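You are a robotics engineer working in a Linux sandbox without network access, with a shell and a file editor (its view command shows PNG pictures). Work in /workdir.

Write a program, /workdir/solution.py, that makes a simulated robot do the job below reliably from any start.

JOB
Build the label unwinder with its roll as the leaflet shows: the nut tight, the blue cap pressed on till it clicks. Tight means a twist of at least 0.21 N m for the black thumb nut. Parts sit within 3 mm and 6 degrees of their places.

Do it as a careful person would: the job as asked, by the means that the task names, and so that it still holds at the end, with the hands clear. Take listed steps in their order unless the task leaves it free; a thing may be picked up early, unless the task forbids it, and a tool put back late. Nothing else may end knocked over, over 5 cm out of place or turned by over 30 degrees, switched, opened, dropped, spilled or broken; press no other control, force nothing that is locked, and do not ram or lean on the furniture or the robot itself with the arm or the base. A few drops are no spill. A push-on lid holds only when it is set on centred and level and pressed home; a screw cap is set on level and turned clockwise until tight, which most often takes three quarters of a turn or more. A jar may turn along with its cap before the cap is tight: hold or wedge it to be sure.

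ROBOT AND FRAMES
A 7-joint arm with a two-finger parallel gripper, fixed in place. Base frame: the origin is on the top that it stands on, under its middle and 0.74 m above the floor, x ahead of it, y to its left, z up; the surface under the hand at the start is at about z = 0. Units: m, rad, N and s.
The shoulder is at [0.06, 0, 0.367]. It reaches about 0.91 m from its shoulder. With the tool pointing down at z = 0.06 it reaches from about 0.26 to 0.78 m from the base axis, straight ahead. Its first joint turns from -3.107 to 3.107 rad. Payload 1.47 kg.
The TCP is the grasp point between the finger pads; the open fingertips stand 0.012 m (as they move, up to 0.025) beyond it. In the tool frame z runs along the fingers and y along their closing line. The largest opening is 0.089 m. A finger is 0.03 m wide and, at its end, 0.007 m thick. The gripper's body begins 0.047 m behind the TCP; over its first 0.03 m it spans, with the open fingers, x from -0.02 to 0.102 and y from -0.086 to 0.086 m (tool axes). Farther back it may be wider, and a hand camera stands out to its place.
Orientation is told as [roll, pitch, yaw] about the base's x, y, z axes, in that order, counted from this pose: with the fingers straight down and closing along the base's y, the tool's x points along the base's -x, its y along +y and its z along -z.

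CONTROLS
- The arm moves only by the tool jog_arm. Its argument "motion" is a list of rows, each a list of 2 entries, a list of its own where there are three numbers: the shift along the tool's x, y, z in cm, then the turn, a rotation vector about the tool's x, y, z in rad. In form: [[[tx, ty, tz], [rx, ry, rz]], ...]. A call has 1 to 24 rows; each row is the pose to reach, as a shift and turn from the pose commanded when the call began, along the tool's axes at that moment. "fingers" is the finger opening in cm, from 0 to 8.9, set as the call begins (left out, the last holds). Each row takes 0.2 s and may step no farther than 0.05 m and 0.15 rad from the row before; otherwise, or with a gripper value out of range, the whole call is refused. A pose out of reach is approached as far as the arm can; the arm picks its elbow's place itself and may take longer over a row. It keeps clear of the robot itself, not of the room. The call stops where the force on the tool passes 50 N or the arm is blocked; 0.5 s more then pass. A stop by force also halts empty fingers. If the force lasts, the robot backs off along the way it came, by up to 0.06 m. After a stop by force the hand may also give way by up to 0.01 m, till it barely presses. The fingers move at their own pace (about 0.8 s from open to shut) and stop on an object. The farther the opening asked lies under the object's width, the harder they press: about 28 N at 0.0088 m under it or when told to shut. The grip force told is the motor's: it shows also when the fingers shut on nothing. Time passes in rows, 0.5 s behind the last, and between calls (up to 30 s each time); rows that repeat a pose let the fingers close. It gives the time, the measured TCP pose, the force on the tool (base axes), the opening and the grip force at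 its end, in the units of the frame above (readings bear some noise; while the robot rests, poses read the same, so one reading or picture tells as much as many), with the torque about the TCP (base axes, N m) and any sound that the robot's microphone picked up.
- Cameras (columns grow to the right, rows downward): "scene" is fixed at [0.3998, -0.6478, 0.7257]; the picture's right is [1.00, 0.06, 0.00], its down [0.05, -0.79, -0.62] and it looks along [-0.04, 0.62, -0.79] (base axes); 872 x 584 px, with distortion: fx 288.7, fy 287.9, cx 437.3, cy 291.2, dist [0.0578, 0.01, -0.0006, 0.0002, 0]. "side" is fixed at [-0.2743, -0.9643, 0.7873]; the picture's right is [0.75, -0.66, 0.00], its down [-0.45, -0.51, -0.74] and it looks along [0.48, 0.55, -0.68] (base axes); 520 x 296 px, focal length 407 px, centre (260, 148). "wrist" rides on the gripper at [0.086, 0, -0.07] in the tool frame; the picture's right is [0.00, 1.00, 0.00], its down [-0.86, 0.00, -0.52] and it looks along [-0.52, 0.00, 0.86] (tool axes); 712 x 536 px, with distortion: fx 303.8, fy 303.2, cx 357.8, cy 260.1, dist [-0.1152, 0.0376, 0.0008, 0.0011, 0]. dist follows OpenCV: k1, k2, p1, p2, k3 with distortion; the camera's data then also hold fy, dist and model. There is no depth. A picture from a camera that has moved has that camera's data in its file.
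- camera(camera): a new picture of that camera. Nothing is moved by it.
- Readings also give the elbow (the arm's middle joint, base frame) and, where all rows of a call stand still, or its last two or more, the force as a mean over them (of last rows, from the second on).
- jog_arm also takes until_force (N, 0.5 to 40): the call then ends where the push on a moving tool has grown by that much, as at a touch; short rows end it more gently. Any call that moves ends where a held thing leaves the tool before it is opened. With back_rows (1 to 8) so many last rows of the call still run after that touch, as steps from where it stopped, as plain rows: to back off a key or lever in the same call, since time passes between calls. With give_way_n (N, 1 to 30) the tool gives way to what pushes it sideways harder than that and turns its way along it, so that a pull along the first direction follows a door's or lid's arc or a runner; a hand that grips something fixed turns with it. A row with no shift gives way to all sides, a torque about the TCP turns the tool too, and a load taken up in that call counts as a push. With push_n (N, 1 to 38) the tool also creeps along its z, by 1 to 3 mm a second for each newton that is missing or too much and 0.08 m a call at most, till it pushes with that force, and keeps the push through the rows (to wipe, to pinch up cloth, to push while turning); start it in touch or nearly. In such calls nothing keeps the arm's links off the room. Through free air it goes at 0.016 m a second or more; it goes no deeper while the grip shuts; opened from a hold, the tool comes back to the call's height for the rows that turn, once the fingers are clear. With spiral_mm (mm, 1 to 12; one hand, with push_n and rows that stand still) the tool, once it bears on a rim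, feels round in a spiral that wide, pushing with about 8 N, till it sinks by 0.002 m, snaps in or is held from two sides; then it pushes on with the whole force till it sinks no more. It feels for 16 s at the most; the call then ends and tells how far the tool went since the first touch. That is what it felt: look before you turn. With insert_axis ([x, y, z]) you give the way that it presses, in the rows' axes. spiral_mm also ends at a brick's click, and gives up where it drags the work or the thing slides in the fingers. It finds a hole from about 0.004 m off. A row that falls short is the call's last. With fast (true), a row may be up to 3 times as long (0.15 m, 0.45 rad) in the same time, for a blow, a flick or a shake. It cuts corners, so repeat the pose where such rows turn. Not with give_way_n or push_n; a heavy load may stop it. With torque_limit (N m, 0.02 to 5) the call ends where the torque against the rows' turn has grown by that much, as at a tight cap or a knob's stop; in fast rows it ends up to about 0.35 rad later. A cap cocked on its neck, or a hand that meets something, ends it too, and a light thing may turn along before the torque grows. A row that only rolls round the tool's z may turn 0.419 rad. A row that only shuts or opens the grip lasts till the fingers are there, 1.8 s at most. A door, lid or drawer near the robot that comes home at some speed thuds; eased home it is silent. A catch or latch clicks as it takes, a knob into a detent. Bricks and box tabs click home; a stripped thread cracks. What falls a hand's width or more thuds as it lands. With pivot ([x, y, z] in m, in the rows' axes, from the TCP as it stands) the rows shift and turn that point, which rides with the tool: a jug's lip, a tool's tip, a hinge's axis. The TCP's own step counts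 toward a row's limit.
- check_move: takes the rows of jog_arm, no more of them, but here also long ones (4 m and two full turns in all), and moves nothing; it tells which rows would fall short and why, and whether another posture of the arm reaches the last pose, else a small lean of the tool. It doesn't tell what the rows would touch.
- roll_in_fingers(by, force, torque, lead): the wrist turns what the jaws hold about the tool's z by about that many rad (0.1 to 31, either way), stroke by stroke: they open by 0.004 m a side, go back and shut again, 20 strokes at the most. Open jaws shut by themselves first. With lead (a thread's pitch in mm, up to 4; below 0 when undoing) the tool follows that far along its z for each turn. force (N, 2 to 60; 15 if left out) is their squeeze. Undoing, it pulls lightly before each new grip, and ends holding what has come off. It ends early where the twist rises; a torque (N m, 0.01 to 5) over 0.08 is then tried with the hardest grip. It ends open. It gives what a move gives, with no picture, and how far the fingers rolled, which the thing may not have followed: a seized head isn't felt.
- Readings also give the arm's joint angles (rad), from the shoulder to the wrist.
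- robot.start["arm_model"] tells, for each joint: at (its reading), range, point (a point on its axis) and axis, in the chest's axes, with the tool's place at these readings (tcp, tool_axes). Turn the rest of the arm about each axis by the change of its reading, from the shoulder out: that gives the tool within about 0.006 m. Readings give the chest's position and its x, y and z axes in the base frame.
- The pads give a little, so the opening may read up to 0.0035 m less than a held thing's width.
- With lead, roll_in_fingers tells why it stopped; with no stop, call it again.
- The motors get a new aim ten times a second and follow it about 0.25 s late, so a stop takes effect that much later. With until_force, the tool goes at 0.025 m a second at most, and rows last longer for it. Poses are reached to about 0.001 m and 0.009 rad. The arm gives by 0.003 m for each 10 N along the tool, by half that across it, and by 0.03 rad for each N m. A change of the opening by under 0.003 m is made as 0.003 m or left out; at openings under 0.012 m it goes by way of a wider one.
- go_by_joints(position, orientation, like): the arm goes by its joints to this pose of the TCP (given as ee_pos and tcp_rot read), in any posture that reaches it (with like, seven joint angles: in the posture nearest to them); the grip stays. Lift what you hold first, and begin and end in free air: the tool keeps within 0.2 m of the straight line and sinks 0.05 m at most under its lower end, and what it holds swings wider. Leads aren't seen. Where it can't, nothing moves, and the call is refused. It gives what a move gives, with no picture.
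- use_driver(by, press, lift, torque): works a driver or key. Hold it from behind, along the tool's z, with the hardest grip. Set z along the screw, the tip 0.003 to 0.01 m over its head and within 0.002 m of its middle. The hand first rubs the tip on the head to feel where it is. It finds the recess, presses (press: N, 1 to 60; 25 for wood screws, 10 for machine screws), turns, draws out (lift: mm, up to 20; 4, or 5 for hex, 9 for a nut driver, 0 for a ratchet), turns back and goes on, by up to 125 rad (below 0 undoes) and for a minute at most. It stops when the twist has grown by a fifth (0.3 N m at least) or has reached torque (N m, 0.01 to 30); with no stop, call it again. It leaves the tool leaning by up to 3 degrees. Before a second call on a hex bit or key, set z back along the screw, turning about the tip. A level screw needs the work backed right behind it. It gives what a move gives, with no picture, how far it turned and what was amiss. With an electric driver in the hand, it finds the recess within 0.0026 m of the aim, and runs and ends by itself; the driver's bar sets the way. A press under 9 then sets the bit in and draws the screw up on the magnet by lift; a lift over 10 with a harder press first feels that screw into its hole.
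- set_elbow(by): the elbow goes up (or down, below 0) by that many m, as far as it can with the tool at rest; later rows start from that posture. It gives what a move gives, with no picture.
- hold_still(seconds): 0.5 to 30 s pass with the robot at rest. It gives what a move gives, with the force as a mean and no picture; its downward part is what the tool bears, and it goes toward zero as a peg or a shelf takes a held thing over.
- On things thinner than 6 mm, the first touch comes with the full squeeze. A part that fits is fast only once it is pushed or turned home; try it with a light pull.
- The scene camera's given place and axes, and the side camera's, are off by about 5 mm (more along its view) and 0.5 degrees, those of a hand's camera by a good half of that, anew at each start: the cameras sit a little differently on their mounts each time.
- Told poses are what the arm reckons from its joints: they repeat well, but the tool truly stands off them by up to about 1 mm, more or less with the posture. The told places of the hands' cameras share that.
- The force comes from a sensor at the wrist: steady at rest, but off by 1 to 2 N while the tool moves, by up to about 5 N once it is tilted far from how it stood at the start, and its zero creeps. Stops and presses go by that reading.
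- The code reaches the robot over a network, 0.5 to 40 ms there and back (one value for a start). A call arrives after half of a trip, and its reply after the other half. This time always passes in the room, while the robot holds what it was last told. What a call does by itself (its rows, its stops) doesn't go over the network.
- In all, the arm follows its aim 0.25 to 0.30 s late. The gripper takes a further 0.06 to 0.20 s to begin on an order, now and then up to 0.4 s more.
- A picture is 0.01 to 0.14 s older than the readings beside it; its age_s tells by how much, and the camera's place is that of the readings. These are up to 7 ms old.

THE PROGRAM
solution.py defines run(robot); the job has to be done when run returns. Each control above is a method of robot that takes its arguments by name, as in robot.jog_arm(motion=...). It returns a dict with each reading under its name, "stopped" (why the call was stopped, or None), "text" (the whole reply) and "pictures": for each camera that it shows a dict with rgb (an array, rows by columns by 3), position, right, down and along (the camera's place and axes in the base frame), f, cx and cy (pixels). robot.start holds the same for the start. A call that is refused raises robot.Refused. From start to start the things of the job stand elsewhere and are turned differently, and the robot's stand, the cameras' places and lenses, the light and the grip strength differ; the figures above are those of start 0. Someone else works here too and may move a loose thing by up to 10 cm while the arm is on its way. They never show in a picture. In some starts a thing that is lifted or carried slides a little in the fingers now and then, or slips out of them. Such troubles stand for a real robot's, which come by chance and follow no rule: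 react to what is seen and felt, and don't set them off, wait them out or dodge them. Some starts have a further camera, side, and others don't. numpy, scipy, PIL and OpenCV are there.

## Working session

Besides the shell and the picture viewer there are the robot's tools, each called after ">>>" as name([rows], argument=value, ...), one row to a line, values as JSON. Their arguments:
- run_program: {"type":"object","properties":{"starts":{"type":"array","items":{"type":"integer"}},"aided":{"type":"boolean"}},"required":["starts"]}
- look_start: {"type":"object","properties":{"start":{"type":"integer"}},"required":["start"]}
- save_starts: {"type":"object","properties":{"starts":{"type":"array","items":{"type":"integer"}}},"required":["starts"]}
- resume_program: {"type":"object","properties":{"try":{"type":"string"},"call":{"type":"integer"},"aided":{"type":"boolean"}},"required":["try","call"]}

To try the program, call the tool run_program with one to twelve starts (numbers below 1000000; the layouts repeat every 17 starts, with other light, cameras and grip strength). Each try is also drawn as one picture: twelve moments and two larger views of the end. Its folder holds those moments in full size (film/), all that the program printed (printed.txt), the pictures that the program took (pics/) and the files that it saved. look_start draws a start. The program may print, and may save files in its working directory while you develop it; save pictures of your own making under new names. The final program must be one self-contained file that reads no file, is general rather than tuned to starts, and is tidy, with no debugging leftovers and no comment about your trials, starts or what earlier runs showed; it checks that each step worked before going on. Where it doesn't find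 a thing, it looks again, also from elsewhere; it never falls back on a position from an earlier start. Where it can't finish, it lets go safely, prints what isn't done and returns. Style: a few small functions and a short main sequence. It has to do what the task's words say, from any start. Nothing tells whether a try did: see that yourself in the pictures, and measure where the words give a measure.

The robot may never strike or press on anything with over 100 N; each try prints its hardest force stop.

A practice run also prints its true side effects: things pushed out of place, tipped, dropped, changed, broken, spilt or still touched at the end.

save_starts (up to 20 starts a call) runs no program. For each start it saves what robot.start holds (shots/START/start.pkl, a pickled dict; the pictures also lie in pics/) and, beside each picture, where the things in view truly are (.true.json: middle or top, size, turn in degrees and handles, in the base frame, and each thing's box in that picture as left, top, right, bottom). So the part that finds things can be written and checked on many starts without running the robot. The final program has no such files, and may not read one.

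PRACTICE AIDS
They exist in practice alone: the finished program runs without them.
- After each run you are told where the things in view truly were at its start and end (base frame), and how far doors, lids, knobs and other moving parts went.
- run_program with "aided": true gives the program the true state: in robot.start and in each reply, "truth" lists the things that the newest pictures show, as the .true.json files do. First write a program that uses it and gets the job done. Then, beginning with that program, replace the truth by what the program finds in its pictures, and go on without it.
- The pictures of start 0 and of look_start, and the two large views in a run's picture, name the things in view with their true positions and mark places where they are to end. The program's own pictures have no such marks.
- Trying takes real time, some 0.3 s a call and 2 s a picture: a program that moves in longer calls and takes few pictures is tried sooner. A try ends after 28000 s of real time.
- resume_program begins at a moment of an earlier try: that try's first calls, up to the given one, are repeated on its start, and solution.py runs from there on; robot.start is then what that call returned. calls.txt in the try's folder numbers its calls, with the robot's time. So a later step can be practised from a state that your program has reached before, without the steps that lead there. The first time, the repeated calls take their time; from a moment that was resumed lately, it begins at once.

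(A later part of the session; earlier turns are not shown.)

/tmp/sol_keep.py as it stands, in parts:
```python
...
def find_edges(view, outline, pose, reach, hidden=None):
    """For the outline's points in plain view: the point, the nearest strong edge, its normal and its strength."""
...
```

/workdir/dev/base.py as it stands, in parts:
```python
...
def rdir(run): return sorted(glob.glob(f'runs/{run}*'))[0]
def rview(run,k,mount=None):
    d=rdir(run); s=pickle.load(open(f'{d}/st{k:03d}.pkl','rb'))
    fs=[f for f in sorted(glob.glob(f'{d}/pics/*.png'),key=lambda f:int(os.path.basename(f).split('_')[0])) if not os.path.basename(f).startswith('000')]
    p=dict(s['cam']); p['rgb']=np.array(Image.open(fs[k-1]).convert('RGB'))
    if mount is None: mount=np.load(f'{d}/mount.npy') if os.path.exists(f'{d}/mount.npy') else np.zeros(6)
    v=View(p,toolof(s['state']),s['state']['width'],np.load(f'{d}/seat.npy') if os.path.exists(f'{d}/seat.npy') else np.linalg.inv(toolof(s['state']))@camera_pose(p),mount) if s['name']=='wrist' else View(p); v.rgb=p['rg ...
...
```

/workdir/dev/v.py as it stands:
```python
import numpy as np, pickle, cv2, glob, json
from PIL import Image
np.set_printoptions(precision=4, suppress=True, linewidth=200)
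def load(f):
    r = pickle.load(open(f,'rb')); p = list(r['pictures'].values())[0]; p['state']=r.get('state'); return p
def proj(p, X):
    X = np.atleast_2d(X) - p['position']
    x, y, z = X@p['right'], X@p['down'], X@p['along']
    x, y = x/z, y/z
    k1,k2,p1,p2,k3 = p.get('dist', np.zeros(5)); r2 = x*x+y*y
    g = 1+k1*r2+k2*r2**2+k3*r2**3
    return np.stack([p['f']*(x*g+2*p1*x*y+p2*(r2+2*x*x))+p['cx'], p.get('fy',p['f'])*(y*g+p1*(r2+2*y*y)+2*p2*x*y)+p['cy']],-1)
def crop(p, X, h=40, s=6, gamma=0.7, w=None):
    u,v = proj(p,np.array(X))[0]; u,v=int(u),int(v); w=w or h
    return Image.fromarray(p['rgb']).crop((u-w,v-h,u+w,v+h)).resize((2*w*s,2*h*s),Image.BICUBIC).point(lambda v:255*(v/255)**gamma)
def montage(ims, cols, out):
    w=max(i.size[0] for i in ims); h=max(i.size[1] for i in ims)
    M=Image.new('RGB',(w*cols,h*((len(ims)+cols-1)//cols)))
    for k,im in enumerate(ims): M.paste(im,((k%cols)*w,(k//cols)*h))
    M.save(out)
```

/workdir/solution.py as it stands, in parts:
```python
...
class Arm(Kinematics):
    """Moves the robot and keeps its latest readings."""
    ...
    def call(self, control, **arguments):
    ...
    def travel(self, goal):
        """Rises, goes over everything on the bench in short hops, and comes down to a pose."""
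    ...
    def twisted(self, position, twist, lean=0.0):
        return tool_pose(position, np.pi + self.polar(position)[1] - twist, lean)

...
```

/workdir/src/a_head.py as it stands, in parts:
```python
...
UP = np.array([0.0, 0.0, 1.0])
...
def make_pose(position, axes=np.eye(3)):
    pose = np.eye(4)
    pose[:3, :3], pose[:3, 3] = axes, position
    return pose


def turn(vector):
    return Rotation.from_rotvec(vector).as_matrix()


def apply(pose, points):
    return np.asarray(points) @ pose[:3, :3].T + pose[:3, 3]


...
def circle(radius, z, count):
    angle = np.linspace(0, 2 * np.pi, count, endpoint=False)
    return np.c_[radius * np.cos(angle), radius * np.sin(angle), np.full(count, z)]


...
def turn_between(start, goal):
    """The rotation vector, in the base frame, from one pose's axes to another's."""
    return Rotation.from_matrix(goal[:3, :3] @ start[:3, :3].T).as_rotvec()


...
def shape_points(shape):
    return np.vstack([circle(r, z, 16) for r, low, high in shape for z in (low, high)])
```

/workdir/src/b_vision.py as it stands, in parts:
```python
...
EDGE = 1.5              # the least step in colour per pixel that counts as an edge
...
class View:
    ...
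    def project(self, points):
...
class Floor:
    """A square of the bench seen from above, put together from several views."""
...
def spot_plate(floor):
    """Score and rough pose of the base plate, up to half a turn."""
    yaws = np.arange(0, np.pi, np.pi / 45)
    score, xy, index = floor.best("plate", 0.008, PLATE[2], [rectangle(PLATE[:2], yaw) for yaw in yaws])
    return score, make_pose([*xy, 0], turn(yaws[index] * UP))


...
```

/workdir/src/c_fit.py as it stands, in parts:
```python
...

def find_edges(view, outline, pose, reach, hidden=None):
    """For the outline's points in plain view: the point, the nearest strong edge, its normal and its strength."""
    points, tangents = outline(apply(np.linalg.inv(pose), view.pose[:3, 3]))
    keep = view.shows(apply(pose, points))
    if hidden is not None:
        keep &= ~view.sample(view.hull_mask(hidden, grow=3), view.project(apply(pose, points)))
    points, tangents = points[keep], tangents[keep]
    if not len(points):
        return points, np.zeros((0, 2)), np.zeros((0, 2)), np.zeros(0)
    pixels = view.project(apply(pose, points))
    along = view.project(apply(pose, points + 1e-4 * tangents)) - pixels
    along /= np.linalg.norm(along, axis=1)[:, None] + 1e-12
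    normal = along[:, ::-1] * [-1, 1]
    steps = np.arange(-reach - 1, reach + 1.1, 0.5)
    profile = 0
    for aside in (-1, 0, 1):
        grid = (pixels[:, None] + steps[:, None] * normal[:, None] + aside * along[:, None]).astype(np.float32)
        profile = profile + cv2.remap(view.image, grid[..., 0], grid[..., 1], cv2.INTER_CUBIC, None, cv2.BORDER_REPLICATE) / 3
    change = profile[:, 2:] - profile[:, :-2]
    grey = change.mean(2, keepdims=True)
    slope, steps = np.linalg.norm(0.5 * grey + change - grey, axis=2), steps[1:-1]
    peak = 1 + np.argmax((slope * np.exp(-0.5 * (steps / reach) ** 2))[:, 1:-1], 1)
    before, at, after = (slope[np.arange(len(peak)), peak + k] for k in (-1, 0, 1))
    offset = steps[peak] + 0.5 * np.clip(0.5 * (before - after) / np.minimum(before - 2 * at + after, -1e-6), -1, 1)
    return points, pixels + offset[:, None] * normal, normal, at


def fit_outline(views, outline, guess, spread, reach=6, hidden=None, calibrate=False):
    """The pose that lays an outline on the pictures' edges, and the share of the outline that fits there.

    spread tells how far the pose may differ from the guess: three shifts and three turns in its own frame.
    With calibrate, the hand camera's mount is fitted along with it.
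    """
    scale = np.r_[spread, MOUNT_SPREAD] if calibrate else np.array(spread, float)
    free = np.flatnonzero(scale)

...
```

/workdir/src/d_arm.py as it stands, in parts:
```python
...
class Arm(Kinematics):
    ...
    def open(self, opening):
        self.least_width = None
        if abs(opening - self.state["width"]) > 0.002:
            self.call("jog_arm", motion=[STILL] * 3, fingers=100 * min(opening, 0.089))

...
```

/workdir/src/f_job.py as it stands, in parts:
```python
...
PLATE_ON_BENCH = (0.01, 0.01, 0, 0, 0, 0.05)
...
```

```bash
cd /workdir; grep "fit_outline plate\|mount" runs/013_start21/log.txt | head -16 | cut -c1-110; W=200 ./lg 013_start21 200 200; python3 - <<'E'
exec(open('dev/base.py').read())
ims=[]
for k in (39,40):
    v=rview('013_start21',k); ims.append(Image.fromarray(v.rgb).crop((156,100,556,500)).resize((700,700),Image.BICUBIC))
    print([ (t['name'],t) for t in v.truth if t['name'] in('unwinder base','guide spool')])
W=Image.new('RGB',(1400,700)); W.paste(ims[0],(0,0)); W.paste(ims[1],(700,0)); W.save('/tmp/a.png')
E
```

```text
 fit_outline plate [ 267.6 -254.8    0. ] tilt 0.0 yaw 85.8 d=[ 1.8 -1.9  0. ] q=0.98 (0.1s)
 mount [ 0.6602 -0.7627 -3.7402] [0.1516 0.4677 0.1513]
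 fit_outline plate [ 267.8 -254.6    0. ] tilt 0.0 yaw -94.2 d=[0.2 0.2 0. ] q=1.00 (0.0s)
 fit_outline plate [ 267.7 -254.7    0. ] tilt 0.0 yaw -94.2 d=[-0.1 -0.1  0. ] q=1.00 (0.0s)
 fit_outline plate [ 267.7 -254.6    0. ] tilt 0.0 yaw -94.2 d=[-0.   0.1  0. ] q=1.00 (0.0s)
 fit_outline plate [ 267.5 -255.2    0. ] tilt 0.0 yaw -94.2 d=[-0.2 -0.6  0. ] q=1.00 (0.0s)
 fit_outline plate [ 267.7 -254.8    0. ] tilt 0.0 yaw -94.2 d=[0.2 0.4 0. ] q=1.00 (0.0s)
 fit_outline plate [ 267.7 -254.7    0. ] tilt 0.0 yaw -94.2 d=[0.  0.1 0. ] q=1.00 (0.0s)
 fit_outline plate [ 267.9 -254.5    0. ] tilt 0.0 yaw -94.2 d=[0.2 0.2 0. ] q=1.00 (0.0s)
 fit_outline plate [ 267.9 -254.8    0. ] tilt 0.0 yaw -94.2 d=[-0.1 -0.3  0. ] q=1.00 (0.0s)
 fit_outline plate [ 267.7 -254.4    0. ] tilt 0.0 yaw -94.2 d=[-0.2  0.4  0. ] q=1.00 (0.0s)
 fit_outline plate [ 267.8 -254.6    0. ] tilt 0.0 yaw -94.2 d=[ 0.2 -0.2  0. ] q=1.00 (0.0s)
 fit_outline plate [ 267.7 -254.8    0. ] tilt 0.0 yaw -94.2 d=[-0.1 -0.2  0. ] q=1.00 (0.0s)
 fit_outline plate [ 267.7 -254.6    0. ] tilt 0.0 yaw -94.3 d=[0.  0.1 0. ] q=1.00 (0.0s)
 fit_outline plate [ 267.9 -253.6    0. ] tilt 0.0 yaw -95.7 d=[0.1 1.  0. ] q=0.91 (0.0s)
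 fit_outline plate [ 268.5 -254.     0. ] tilt 0.0 yaw -95.4 d=[ 0.7 -0.4  0. ] q=0.93 (0.0s)
 #200 pic 39 wrist
 fit guide spool [ 262.6 -329.5 106.9] tilt 0.2 yaw 173.3 d=[-0.1 0.2 -0. ] q=0.94 
 fit guide spool [ 262.5 -329.5 106.7] tilt 0.1 yaw 173.3 d=[-0.2 0.2 3.8] q=0.95 
 fit guide spool [ 262.3 -329.4 97.5] tilt 0.4 yaw 173.3 d=[-0.3 0.3 -1.4] q=0.44 
 fit guide spool [ 262.3 -329.5 96.2] tilt 0.3 yaw 173.3 d=[-0.3 0.3 1.3] q=0.45 
 fit plate [ 267.9 -253.6 0. ] yaw -95.7 d=[0.1 1. 0. ] q=0.91 
[('unwinder base', {'name': 'unwinder base', 'centre': [0.267, -0.254, 0.055], 'size': [0.2, 0.12, 0.11], 'yaw': -94.0, 'tilt': 0, 'foot_top_z': [0.0, 0.11]}), ('guide spool', {'name': 'guide spool', 'centre': [0.263, -0.329, 0.133], 'size': [0.026, 0.026, 0.052], 'yaw': -9.0, 'tilt': 0, 'foot_top_z': [0.107, 0.159]})]
[('unwinder base', {'name': 'unwinder base', 'centre': [0.267, -0.254, 0.055], 'size': [0.2, 0.12, 0.11], 'yaw': -94.0, 'tilt': 0, 'foot_top_z': [0.0, 0.11]}), ('guide spool', {'name': 'guide spool', 'centre': [0.322, -0.376, 0.018], 'size': [0.026, 0.026, 0.052], 'yaw': -65.0, 'tilt': 82, 'foot_top_z': [-0.003, 0.038]})]
```

View /tmp/a.png

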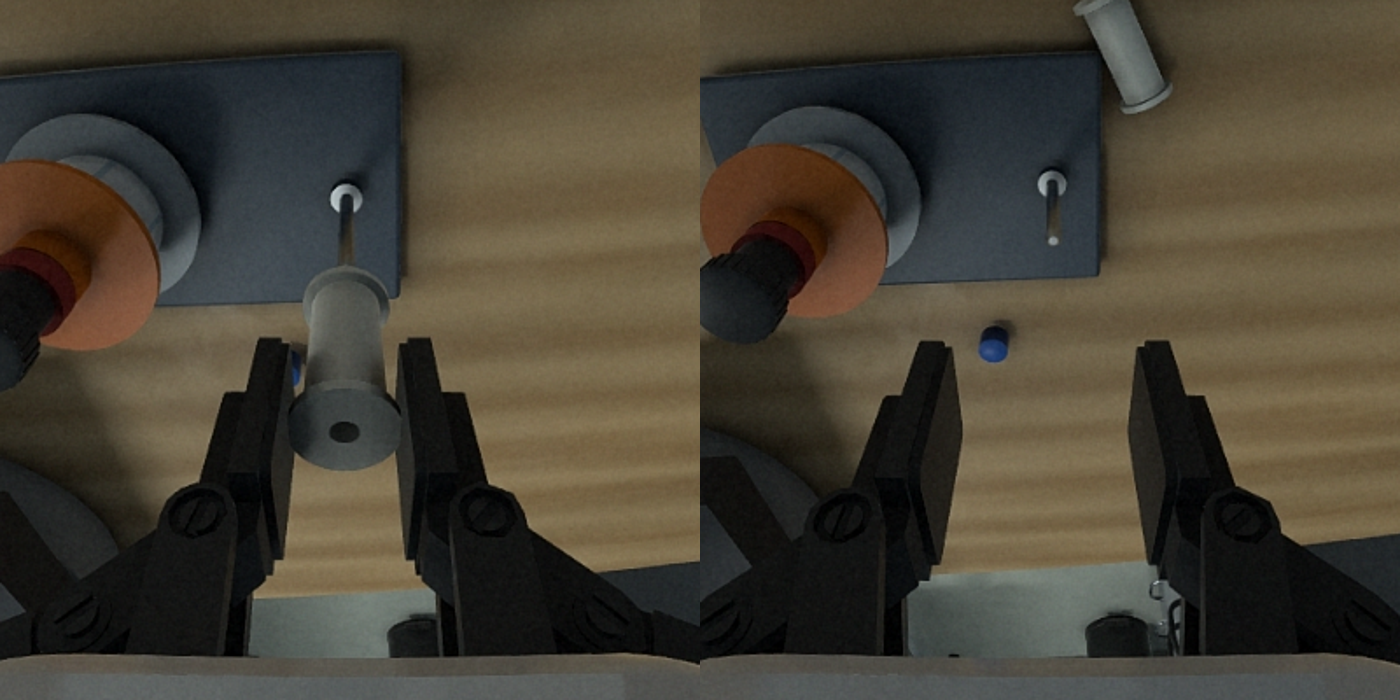

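```bash
cd /workdir; cat src/[a-d]_*.py > solution.py; cat >> solution.py <<'E'

def run(robot):
    import pickle
    arm=Arm(robot); rec=[]; rng=np.random.default_rng(0)
    for pos,tw in (([0.26,-0.33,0.25],1.0),([0.3,-0.55,0.25],-0.5)):
        arm.travel(arm.twisted(np.array(pos),tw))
        for k in range(70):
            size=rng.choice([0.3,0.6,1,2,4]); d=rng.normal(size=3); d*=size/10/np.linalg.norm(d)
            if k%10==9: d=np.array([0,0,2.0*(-1)**(k//10)]); n=14
            else: n=1
            before=arm.pose; q=arm.state['joint angles']
            arm.call('jog_arm',motion=[[(d*j/n).tolist(),[0,0,0]] for j in range(1,n+1)])
            rec.append((d*10,np.linalg.inv(before)@arm.pose,np.array(arm.state['joint angles'])-q))
    pickle.dump(rec,open('rec.pkl','wb'))
E
```

```text
(no output)
```

>>> run_program(starts=[4], aided=true)

```text
start 4: the program ran to its end; ended at 143 s after 142 calls; force stops 0; side effects: none; picture: runs/014_start4/film.png
truly, at the start (base frame, m): unwinder base middle [0.267, -0.254, 0.055], turned -94.0 degrees; green bush middle [0.243, -0.072, 0.006], turned -93.0 degrees; grey platter middle [0.387, -0.059, 0.014], turned -25.0 degrees; narrow label roll middle [0.483, -0.466, 0.02], turned 89.0 degrees; orange flange middle [0.408, -0.242, 0.013], turned -122.0 degrees; red brake ring middle [0.11, -0.449, 0.005], turned 37.0 degrees; guide spool middle [0.283, -0.498, 0.026], turned -68.0 degrees; black thumb nut middle [0.097, -0.245, 0.015], turned 165.0 degrees; blue end cap middle [0.157, -0.281, 0.009], turned 113.0 degrees
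truly, at the end (base frame, m): unwinder base middle [0.267, -0.254, 0.055], turned -94.0 degrees; green bush middle [0.243, -0.072, 0.006], turned -93.0 degrees; grey platter middle [0.387, -0.059, 0.014], turned -25.0 degrees; narrow label roll middle [0.483, -0.466, 0.02], turned 89.0 degrees; orange flange middle [0.408, -0.242, 0.013], turned -122.0 degrees; red brake ring middle [0.11, -0.449, 0.005], turned 37.0 degrees; guide spool middle [0.283, -0.498, 0.026], turned -68.0 degrees; black thumb nut middle [0.097, -0.245, 0.015], turned 165.0 degrees; blue end cap middle [0.157, -0.281, 0.009], turned 113.0 degrees
```

```bash
cd /workdir; python3 - <<'E'
import pickle,numpy as np
from scipy.spatial.transform import Rotation as R
np.set_printoptions(precision=1,suppress=True,linewidth=200,sign=' ')
rec=pickle.load(open('runs/014_start4/rec.pkl','rb'))
for part in (rec[:70],rec[70:]):
    c=np.cumsum([r[0] for r in part],0); m=np.cumsum([r[1][:3,3]*1000 for r in part],0)
    for k,(r,a,b) in enumerate(zip(part,c,m)):
        if k<32 and part is not None and part[0] is rec[0]: print(k,r[0],r[1][:3,3]*1000,'err',b-a,(r[2]*1000).round())
    print('err sd',(m-c).std(0),(m-c).mean(0))
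E
```

```text
0 [-0.8  3.9  0.6] [-0.8  3.8 -0. ] err [ 0.  -0.  -0.6] [ -2. -15.  -2.  16.  -2.  -1.   0.]
1 [-0.7  0.5  1.8] [-0.7  0.4  2.1] err [ 0.1 -0.1 -0.3] [ 0.  3.  0.  3.  0. -7.  0.]
2 [-1.8 -3.2 -1.6] [-1.4 -3.1 -2. ] err [ 0.4  0.  -0.8] [ 5.  2.  5. -8.  2.  7.  7.]
3 [ 0.  -2.  -0.2] [-0.1 -1.6  0.7] err [ 0.3  0.4  0.1] [ 0.  7.  0. -4.  0. -2.  1.]
4 [-1.5 -1.1 -0.7] [-1.4 -1.9 -1. ] err [ 0.4 -0.3 -0.2] [ 4.  0.  4. -5.  0.  3.  6.]
5 [ 0.7  1.8 -0.2] [ 0.   2.1 -1. ] err [-0.3 -0.1 -1. ] [-2. -7. -2.  5.  0.  2. -2.]
6 [-0.2  0.1  0.2] [ 0.3  0.4  1. ] err [ 0.2  0.2 -0.2] [ 0.  1. -2.  2.  0. -3. -2.]
7 [ 0.  -0.2 -0.2] [-0.4 -0.  -0.8] err [-0.2  0.4 -0.8] [ 0. -1.  0.  0.  0.  3.  0.]
8 [ 0.1 -0.6 -0.1] [ 0.4 -1.7  0.1] err [ 0.1 -0.7 -0.6] [ 2.  3.  2. -5.  0.  0.  2.]
9 [  0.   0.  20.] [  0.1   0.4  19.8] err [ 0.3 -0.3 -0.8] [  1.  39.  -3.  28.   0. -64.   0.]
10 [-0.4 -0.1  0.5] [-0.1  0.2  0.2] err [ 0.5 -0.  -1. ] [ 0.  0.  0.  0.  0.  0.  0.]
11 [ 0.4 -0.3  0.4] [-0.3 -0.3  1.2] err [-0.1 -0.  -0.2] [ 0.  1.  0.  1.  0. -6.  0.]
12 [ 1.8  0.6 -0.7] [ 1.7  0.5 -1.1] err [-0.2 -0.1 -0.6] [-1.  0. -2. -3.  0.  4. -4.]
13 [ 0.5  0.6  0.6] [ 0.3  0.9  1.2] err [-0.4  0.1  0. ] [ 0.  2. -2.  3.  0. -4. -1.]
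14 [ 0.2 -0.6 -0. ] [ 0.9 -0.7  0. ] err [ 0.4  0.   0. ] [-2.  2. -2. -3.  0.  0. -2.]
15 [ 1.8 -3.4  1.1] [ 1.4 -3.6  1. ] err [ 0.  -0.2 -0. ] [  2.  16.   2. -12.   2.  -1.   0.]
16 [ 1.8 -3.1 -1.7] [ 1.2 -3.2 -1.4] err [-0.5 -0.2  0.3] [  1.   7.   0. -14.   0.   5.   2.]
17 [-0.2 -0.5  0.8] [ 0.  -0.1 -0.1] err [-0.3  0.2 -0.6] [ 0.  0.  0.  0.  0.  0.  0.]
18 [ 0.4 -0.3  1.9] [ 0.9 -0.7  2. ] err [ 0.2 -0.2 -0.5] [ 0.  8. -2. -2.  0. -7.  0.]
19 [  0.   0. -20.] [  0.2  -0.3 -19.8] err [ 0.4 -0.4 -0.3] [  2. -38.   0. -25.  -2.  65.   1.]
20 [ 0.5  0.7 -0.5] [ 0.4  0.9 -0.1] err [ 0.2 -0.2  0. ] [ 0. -2. -1.  2.  0.  0. -3.]
21 [ 1.6 -1.1 -0.6] [ 2.  -1.2 -1.2] err [ 0.6 -0.3 -0.6] [-2.  5. -2. -9.  0.  3. -2.]
22 [ 0.   0.3  0. ] [-0.1 -0.  -0.1] err [ 0.5 -0.6 -0.7] [ 0. -1.  0.  0.  0.  0.  0.]
23 [-0.5 -0.3 -0.8] [-1.1  0.7 -0.6] err [-0.1  0.3 -0.5] [ 2. -6.  0.  2.  0.  2.  2.]
24 [ 0.8  0.7  1.7] [ 1.6  0.3  2. ] err [ 0.6 -0.1 -0.2] [-2.  7. -2.  2.  0. -5. -4.]
25 [-0.8  1.8 -0.3] [-1.8  1.3 -0.8] err [-0.3 -0.6 -0.7] [ 2. -8.  2.  5. -2.  1.  2.]
26 [-0.1 -0.2  0.1] [ 0.1  0.   0.1] err [-0.1 -0.3 -0.6] [ 0.  0. -2.  0.  0.  0.  0.]
27 [ 3.4  0.5 -2. ] [ 3.4  0.8 -1.3] err [-0.1 -0.1  0. ] [-3.  1. -3. -5.  0.  5. -7.]
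28 [-0.5  0.2  0.3] [-0.1 -0.2 -0.2] err [ 0.3 -0.4 -0.5] [ 0.  0.  0.  0.  0.  0.  0.]
29 [  0.   0.  20.] [-0.1  0.2 20.2] err [ 0.2 -0.2 -0.3] [  1.  39.  -4.  26.   2. -64.  -2.]
30 [-0.1  0.1 -0.3] [ 0.  0.  0.] err [ 0.3 -0.3 -0. ] [ 0.  0.  0.  0.  0.  0.  0.]
31 [ 2.2 -3.3  0.6] [ 1.9 -2.7 -0.5] err [-0.   0.3 -1.1] [  0.  10.  -2. -12.   0.   2.   0.]
err sd [ 0.3  0.3  0.3] [ 0.  -0.2 -0.5]
err sd [ 0.3  0.3  0.3] [-0.2 -0.3 -0.2]
```

```bash
cd /workdir; W=140 ./lg 013_start13 | grep -v "fit " | tail -n 48 | cut -c1-130 | head -48; grep "spot_part" runs/013_start13/log.txt | head -8
```

```text
 #79 go_by {} t=119.7 p=[0.5284,0.172,0.2999] r=[-0.002,-0.003,-0.396] F=[-0.4,0.2,-0.2] w=0.024 g=21.4 
 #80 pic 27 wrist
 #81 go_by {} t=121.2 p=[0.4895,0.1016,0.2002] r=[0.003,-0.002,-1.108] F=[-0.5,0.2,-0.4] w=0.024 g=21.0 
 #82 pic 28 wrist
 #83 go_by {} t=124.0 p=[0.4898,0.1014,0.1997] r=[0.0,0.0,-2.906] F=[-0.5,0.1,-0.6] w=0.024 g=21.5 
 #84 pic 29 wrist
 #85 go_by {} t=126.9 p=[0.4898,0.1017,0.2003] r=[-0.001,-0.002,1.576] F=[-0.2,0.5,-0.6] w=0.024 g=20.6 
 #86 pic 30 wrist
 spot_plate 0.76 [490.7 102.7 0. ] yaw 48.0 
 #87 go_by {} t=128.7 p=[0.4237,0.1465,0.3] r=[0.002,-0.002,1.128] F=[-0.2,0.4,-0.8] w=0.024 g=21.3 
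 #88 pic 31 wrist
 #89 go_by {} t=131.4 p=[0.4464,0.034,0.3004] r=[0.002,-0.002,2.428] F=[-0.2,0.4,-0.4] w=0.024 g=21.8 
 #90 pic 32 wrist
 #91 go_by {} t=134.0 p=[0.5583,0.06,0.2996] r=[0.0,-0.002,-2.222] F=[-0.7,-0.2,-0.9] w=0.024 g=21.2 
 #92 pic 33 wrist
 #93 go_by {} t=136.7 p=[0.5283,0.1707,0.2998] r=[-0.002,0.005,-0.394] F=[-0.4,0.1,-0.6] w=0.024 g=21.0 
 #94 pic 34 wrist
 #95 go_by {} t=138.2 p=[0.4893,0.1006,0.2004] r=[0.003,0.0,-1.11] F=[-0.4,0.2,-0.3] w=0.024 g=21.3 
 #96 pic 35 wrist
 #97 go_by {} t=141.1 p=[0.4893,0.1012,0.1999] r=[0.002,0.002,-2.908] F=[0.0,0.2,-0.4] w=0.024 g=21.2 
 #98 pic 36 wrist
 #99 go_by {} t=143.9 p=[0.4895,0.1007,0.2002] r=[0.0,0.0,1.572] F=[-0.1,0.2,-0.5] w=0.024 g=21.5 
 #100 pic 37 wrist
 spot_plate 0.75 [490.4 102.1 0. ] yaw 48.0 
 spot_part grey platter 0.52 [0.221 0.19 ] 
 spot_part orange flange 0.84 [ 0.593 -0.005] 
 spot_part label roll 0.51 [1.073 0.49 ] 
 spot_part black thumb nut 0.67 [ 0.407 -0.11 ] 
 spot_part red brake ring 0.68 [0.257 0.022] 
 spot_part guide spool 0.77 [0.443 0.208] 
 spot_part blue end cap 0.67 [0.356 0.01 ] 
 mount [-1.0406 -0.7604 -2.9213] [-0.0127 0.0088 0.2522]
 #101 go_by {} t=147.7 p=[0.5151,0.1278,0.1993] r=[-0.004,0.005,2.512] F=[-0.2,0.2,-0.7] w=0.024 g=21.3 
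 #102 {m: 2} t=148.6 p=[0.5146,0.1279,0.1726] r=[-0.001,0.005,2.52] F=[-0.2,0.0,-0.3] w=0.024 g=21.5 
 #103 pic 38 wrist
 #104 {m: 1} t=149.6 p=[0.5126,0.1286,0.1734] r=[-0.003,0.005,2.52] F=[-0.3,0.2,-0.6] w=0.024 g=21.8 
 #105 {m: 17,until_force: 6} t=153.6 p=[0.512,0.1288,0.1491] r=[-0.003,0.005,2.519] F=[-0.4,0.1,-0.3] w=0.024 g=21.6 
 #106 {m: 24,until_force: 6} t=155.7 p=[0.5121,0.1288,0.1332] r=[-0.003,0.005,2.519] F=[-0.3,0.2,-0.3] w=0.024 g=20.7 stopped in r
 #107 {m: 24,until_force: 9} t=161.1 p=[0.512,0.1287,0.0756] r=[-0.003,0.005,2.52] F=[-0.2,0.2,-0.3] w=0.024 g=21.2 
 #108 {m: 3,until_force: 9} t=162.2 p=[0.512,0.1288,0.0713] r=[-0.001,0.005,2.52] F=[-2.4,0.1,3.1] w=0.024 g=21.8 
 #109 {m: 3,fingers: 4.0} t=164.1 p=[0.512,0.1288,0.0713] r=[-0.003,0.005,2.52] F=[-0.5,0.7,0.1] w=0.0396 g=0.0 
 #110 {m: 6} t=165.8 p=[0.5116,0.1283,0.1981] r=[-0.003,0.005,2.52] F=[-0.4,0.2,-0.2] w=0.0391 g=0.0 
 #111 pic 39 wrist
 grey platter foot at 0.0251 seat 0.026
label roll: the hand finds no room at the label roll at [0.5116,0.1283,0.1981] t=165.8
 #112 {m: 3,fingers: 8.9} t=170.1 p=[0.5116,0.1283,0.1985] r=[-0.001,0.005,2.519] F=[-0.1,0.0,0.2] w=0.0888 g=0.0 
label roll: the hand finds no room at the label roll at [0.5116,0.1283,0.1985] t=170.1
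Not done: the hand finds no room at the label roll
 spot_part grey platter 0.90 [0.71  0.156] (0.2s)
 spot_part orange flange 0.94 [ 0.59  -0.006] (0.3s)
 spot_part label roll 0.62 [0.242 0.183] (0.2s)
 spot_part black thumb nut 0.82 [ 0.41  -0.108] (0.2s)
 spot_part red brake ring 0.82 [0.26  0.024] (0.1s)
 spot_part guide spool 0.65 [0.446 0.207] (0.1s)
 spot_part green bush 0.88 [0.353 0.117] (0.1s)
 spot_part blue end cap 0.81 [0.356 0.012] (0.1s)
```

```bash
cd /workdir; grep "fit_outline plate" runs/013_start13/log.txt | cut -c1-100; grep -h "fit_outline plate" runs/01[23]*/log.txt | grep -o "q=[0-9.]*" | sort | awk -F= '{b=int($2*10); c[b]++} END{for(i=0;i<=10;i++) print i/10, c[i]}'; grep -n "pic 1[3-6] " -A6 runs/013_start13/log.txt | grep -v "jog_a" | cut -c1-130 | head -40
```

```text
 fit_outline plate [489.7 101.4   0. ] tilt 0.0 yaw 46.1 d=[1.8 0.5 0. ] q=0.70 (0.1s)
 fit_outline plate [488.6 101.4   0. ] tilt 0.0 yaw -133.7 d=[-1.1  0.   0. ] q=0.75 (0.0s)
 fit_outline plate [489.3 102.    0. ] tilt 0.0 yaw -133.8 d=[0.7 0.5 0. ] q=0.78 (0.0s)
 fit_outline plate [489.7 101.7   0. ] tilt 0.0 yaw 46.5 d=[-0.6 -1.2  0. ] q=0.74 (0.1s)
 fit_outline plate [489.6 100.8   0. ] tilt 0.0 yaw -133.8 d=[-0.1 -1.   0. ] q=0.57 (0.0s)
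 fit_outline plate [489.4 101.1   0. ] tilt 0.0 yaw 46.6 d=[-1.3 -1.6  0. ] q=0.59 (0.1s)
 fit_outline plate [489.6 101.7   0. ] tilt 0.0 yaw 46.0 d=[-0.9 -0.4  0. ] q=0.71 (0.1s)
 fit_outline plate [489.4 101.7   0. ] tilt 0.0 yaw -133.8 d=[-0.1  0.   0. ] q=1.00 (0.0s)
 fit_outline plate [489.7 101.8   0. ] tilt 0.0 yaw -133.7 d=[0.3 0.1 0. ] q=1.00 (0.0s)
0 
0.1 
0.2 
0.3 
0.4 
0.5 2
0.6 1
0.7 13
0.8 8
0.9 58
1 171
67:  #41 pic 13 wrist
68- spot_part grey platter 0.61 [0.7   0.142] (0.0s)
69- fit_outline grey platter [698.8 143.2   0. ] tilt 0.0 yaw 0.0 d=[-1.3  0.9  0. ] q=0.53 (0.0s)
71-  #43 go_by {} t=72.2 p=[0.5631, 0.1522, 0.2507] r=[0.002, 0.0, 2.232] F=[-0.3, 0.2, 0.3] Tz=0.01 w=0.0401 g=0.0 q=[-0.   1.2] 
72-  #44 go_by {} t=74.3 p=[0.4227, 0.1471, 0.2999] r=[-0.002, -0.004, 1.127] F=[-0.3, 0.2, 0.0] Tz=0.0 w=0.0401 g=0.1 q=[0.  2.4]
73:  #45 pic 14 wrist
74-  #46 go_by {} t=77.0 p=[0.4467, 0.0348, 0.2997] r=[0.0, -0.002, 2.43] F=[-0.2, 0.0, -0.1] Tz=0.01 w=0.0401 g=0.1 q=[-0.   0.8]
75:  #47 pic 15 wrist
76-  #48 go_by {} t=79.6 p=[0.5584, 0.0608, 0.3004] r=[-0.002, -0.002, -2.218] F=[-0.4, 0.0, -0.1] Tz=0.0 w=0.0401 g=0.1 q=[-0.  -
77:  #49 pic 16 wrist
78-  #50 go_by {} t=82.2 p=[0.5283, 0.1719, 0.2996] r=[-0.003, -0.003, -0.384] F=[-0.5, 0.0, -0.3] Tz=0.01 w=0.0401 g=0.0 q=[ 0.  
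79-  #51 pic 17 wrist
80-  #52 go_by {} t=83.8 p=[0.489, 0.1015, 0.1998] r=[0.0, 0.0, -1.108] F=[-0.4, 0.0, 0.1] Tz=0.0 w=0.0401 g=0.1 q=[-0.  -1.8]  
81-  #53 pic 18 wrist
82-  #54 go_by {} t=86.6 p=[0.4895, 0.1017, 0.1998] r=[-0.004, 0.0, -2.911] F=[-0.5, 0.2, 0.0] Tz=0.0 w=0.0401 g=0.1 q=[-0.1 -0. ]
83-  #55 pic 19 wrist
```

```bash
cd /workdir; python3 - <<'E'
exec(open('dev/base.py').read())
W=Image.new('RGB',(1424,1072))
pl=make_pose([.4894,.1017,0],turn(np.radians(-133.8)*UP))
for i,k in enumerate((1,5,13,23)):
    v=rview('013_start13',k); im=v.rgb.copy()
    pts,px,n,g=find_edges(v,plate_outline,pl,2); m=v.project(apply(pl,pts))
    for a,b,gg,nn in zip(m,px,g,n):
        ok=gg>=EDGE and abs((a-b)@nn)<1
        cv2.circle(im,(int(a[0]),int(a[1])),1,(0,255,0) if ok else (255,0,255),-1)
    W.paste(Image.fromarray(im),(712*(i%2),536*(i//2)))
W.save('/tmp/a.png')
E
```

```text
(no output)
```

View /tmp/a.png

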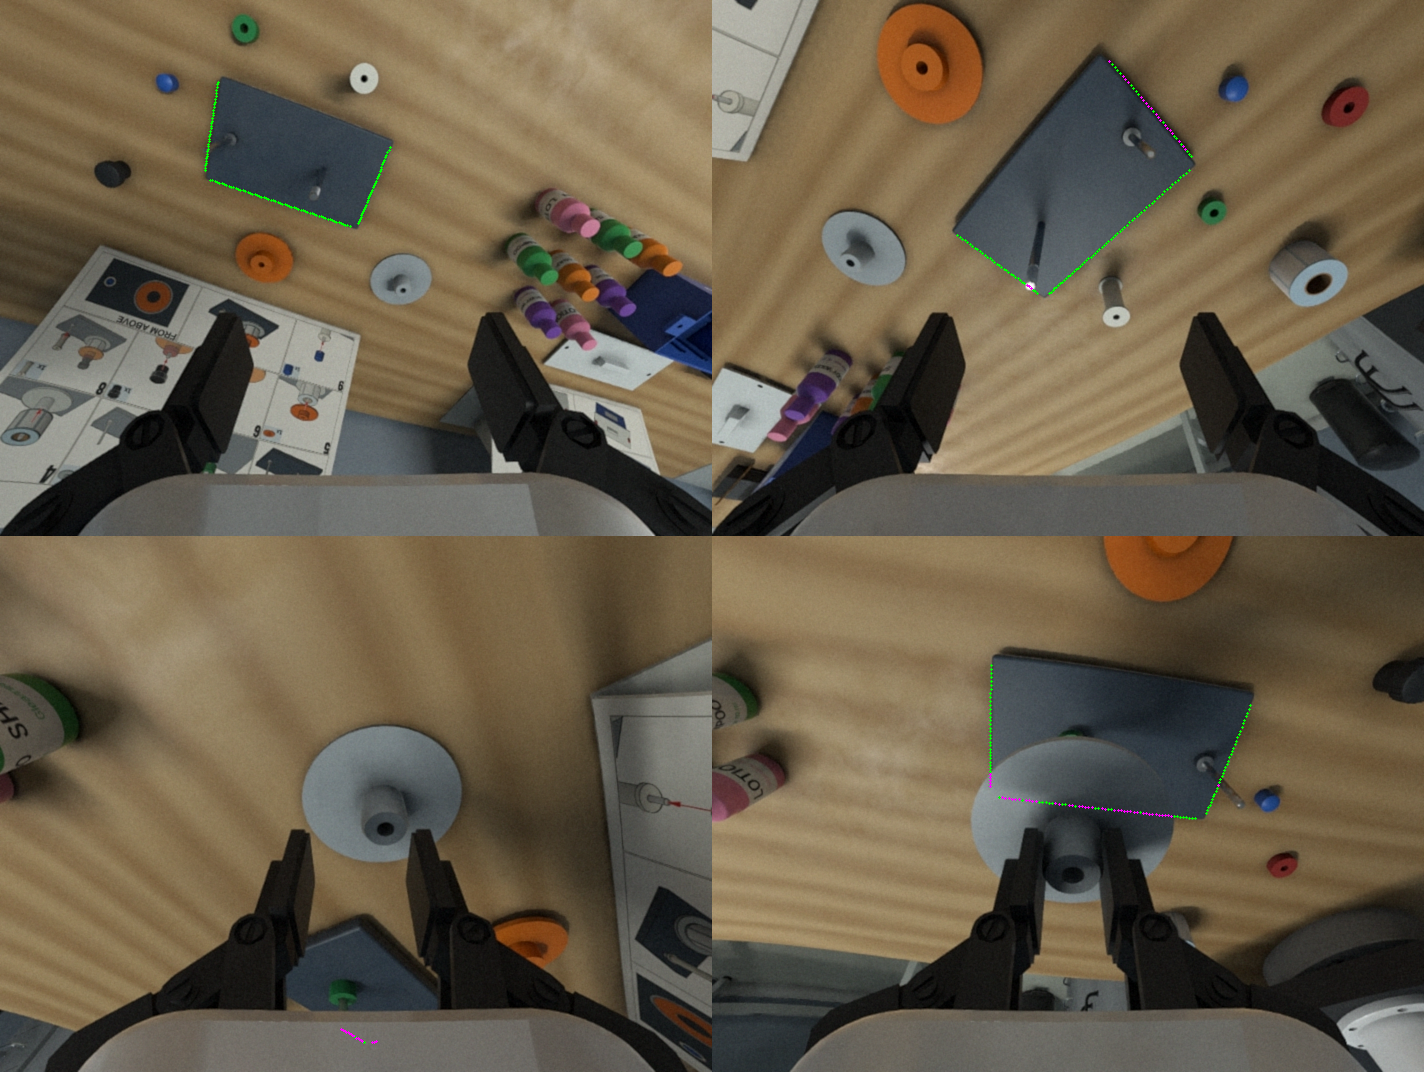

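```bash
cd /workdir; cat > dev/t_edge.py <<'E'
exec(open('dev/base.py').read())
import inspect, multiprocessing as mp
src=open('src/c_fit.py').read()
src=src[src.index('def find_edges'):src.index('def fit_outline')]
def variant(w):
    if w is None: exec(src,globals()); return
    s=src.replace("grey = change.mean(2, keepdims=True)","grey = (change @ view.wood)[..., None] * view.wood").replace("0.5 * grey + change - grey",f"{w} * grey + change - grey")
    exec(s,globals())
def woodof(v):
    m=np.median(v.image[v.masks['wood']],0); v.wood=m/np.linalg.norm(m)
def job(run):
    out=[]
    log=open(rdir(run)+'/log.txt').read()
    pics=[(int(a),float(x),float(y),float(w)) for a,x,y,w in re.findall(r'pic (\d+) wrist\n(?: fit_outline (?!plate).*\n)* fit_outline plate \[ *([-\d.]+) +([-\d.]+).* yaw ([-\d.]+)',log)]
    vs=[rview(run,k,np.zeros(6)) for k in range(1,8)]
    later=[rview(run,k[0]) for k in pics[:12]]
    for v in vs+later: woodof(v)
    for w in (None,0.5,0.25,0.12):
        variant(w); mount=np.zeros(6)
        for v in vs+later: v.mount=mount
        _,pl=spot_plate(Floor(vs[2:],vs[-1].tool[:2,3],0.26)); pl,fit=fit_outline(vs,plate_outline,pl,PLATE_ON_BENCH,10,calibrate=True)
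        ds=[]
        for v in later:
            hid=[apply(make_pose([*v.tool[:2,3],0]),shape_points(((0.046,0.02,0.03),(0.04,0.03,0.14))))]
            p,f=fit_outline([v],plate_outline,pl,(0.002,0.002,0,0,0,0.01),5,hid)
            ds.append((np.linalg.norm((p-pl)[:2,3])*1000,np.degrees(np.linalg.norm(turn_between(p,pl))),f))
        ds=np.array(ds).reshape(-1,3)
        out.append(f'{fit:.2f} d{ds[:,0].max():.1f} a{ds[:,1].max():.1f} q{ds[:,2].min():.2f}' if len(ds) else f'{fit:.2f}')
    return run+' | '.join(['']+out)
runs=['012_start%d'%k for k in (4,5,6,7,8,9)]+['013_start%d'%k for k in (12,13,14,15,16,17,19,21)]
with mp.Pool(8) as P:
    for r in P.map(job,runs): print(r)
E
nproc; OMP_NUM_THREADS=1 python3 dev/t_edge.py
```

```text
2
012_start4 | 0.99 d0.6 a0.2 q0.96 | 0.97 d0.5 a0.2 q0.97 | 0.99 d0.6 a0.2 q0.96 | 0.99 d0.6 a0.1 q0.93
012_start5 | 0.99 d0.9 a0.3 q0.92 | 0.98 d1.1 a0.4 q0.90 | 0.98 d1.2 a0.2 q0.92 | 0.97 d1.0 a0.3 q0.86
012_start6 | 0.97 d0.9 a0.4 q0.90 | 0.92 d0.9 a0.5 q0.91 | 0.98 d1.0 a0.7 q0.89 | 0.97 d1.0 a0.3 q0.91
012_start7 | 0.88 d1.1 a0.5 q0.60 | 0.84 d1.1 a0.5 q0.65 | 0.98 d1.3 a0.2 q0.96 | 0.94 d1.9 a0.5 q0.64
012_start8 | 0.99 d0.6 a0.4 q0.95 | 0.98 d0.6 a0.3 q0.95 | 0.96 d1.0 a0.2 q0.94 | 0.97 d1.7 a0.2 q0.92
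012_start9 | 0.98 d0.6 a0.2 q0.95 | 0.98 d0.6 a0.2 q0.95 | 0.99 d0.6 a0.2 q0.93 | 0.89 d0.7 a0.2 q0.95
013_start12 | 0.94 d0.8 a0.2 q0.93 | 0.94 d0.9 a0.2 q0.93 | 0.98 d1.0 a0.3 q0.94 | 0.95 d1.4 a0.3 q0.91
013_start13 | 0.71 d0.8 a0.8 q0.44 | 0.94 d1.0 a0.5 q0.85 | 0.95 d1.4 a0.2 q0.86 | 0.97 d1.8 a0.2 q0.82
013_start14 | 0.97 d0.6 a0.1 q0.96 | 0.98 d0.7 a0.1 q0.97 | 0.99 d0.5 a0.0 q0.95 | 0.94 d1.4 a0.3 q0.66
013_start15 | 0.97 d0.8 a0.1 q0.95 | 0.97 d0.8 a0.2 q0.93 | 0.97 d0.9 a0.3 q0.87 | 0.93 d1.3 a0.7 q0.74
013_start16 | 1.00 d0.9 a0.2 q0.96 | 0.99 d0.8 a0.2 q0.95 | 0.98 d1.0 a0.2 q0.91 | 0.94 d1.3 a0.3 q0.91
013_start17 | 0.98 d0.7 a0.2 q0.95 | 0.95 d0.8 a0.2 q0.95 | 0.97 d0.9 a0.2 q0.77 | 0.95 d1.8 a0.1 q0.71
013_start19 | 0.97 d1.1 a0.2 q0.96 | 0.97 d1.2 a0.2 q0.91 | 0.98 d1.0 a0.5 q0.85 | 0.97 d0.9 a0.3 q0.78
013_start21 | 0.98 d0.5 a0.1 q0.94 | 0.97 d0.6 a0.1 q0.95 | 0.96 d0.8 a0.3 q0.94 | 0.95 d0.6 a0.3 q0.83
```

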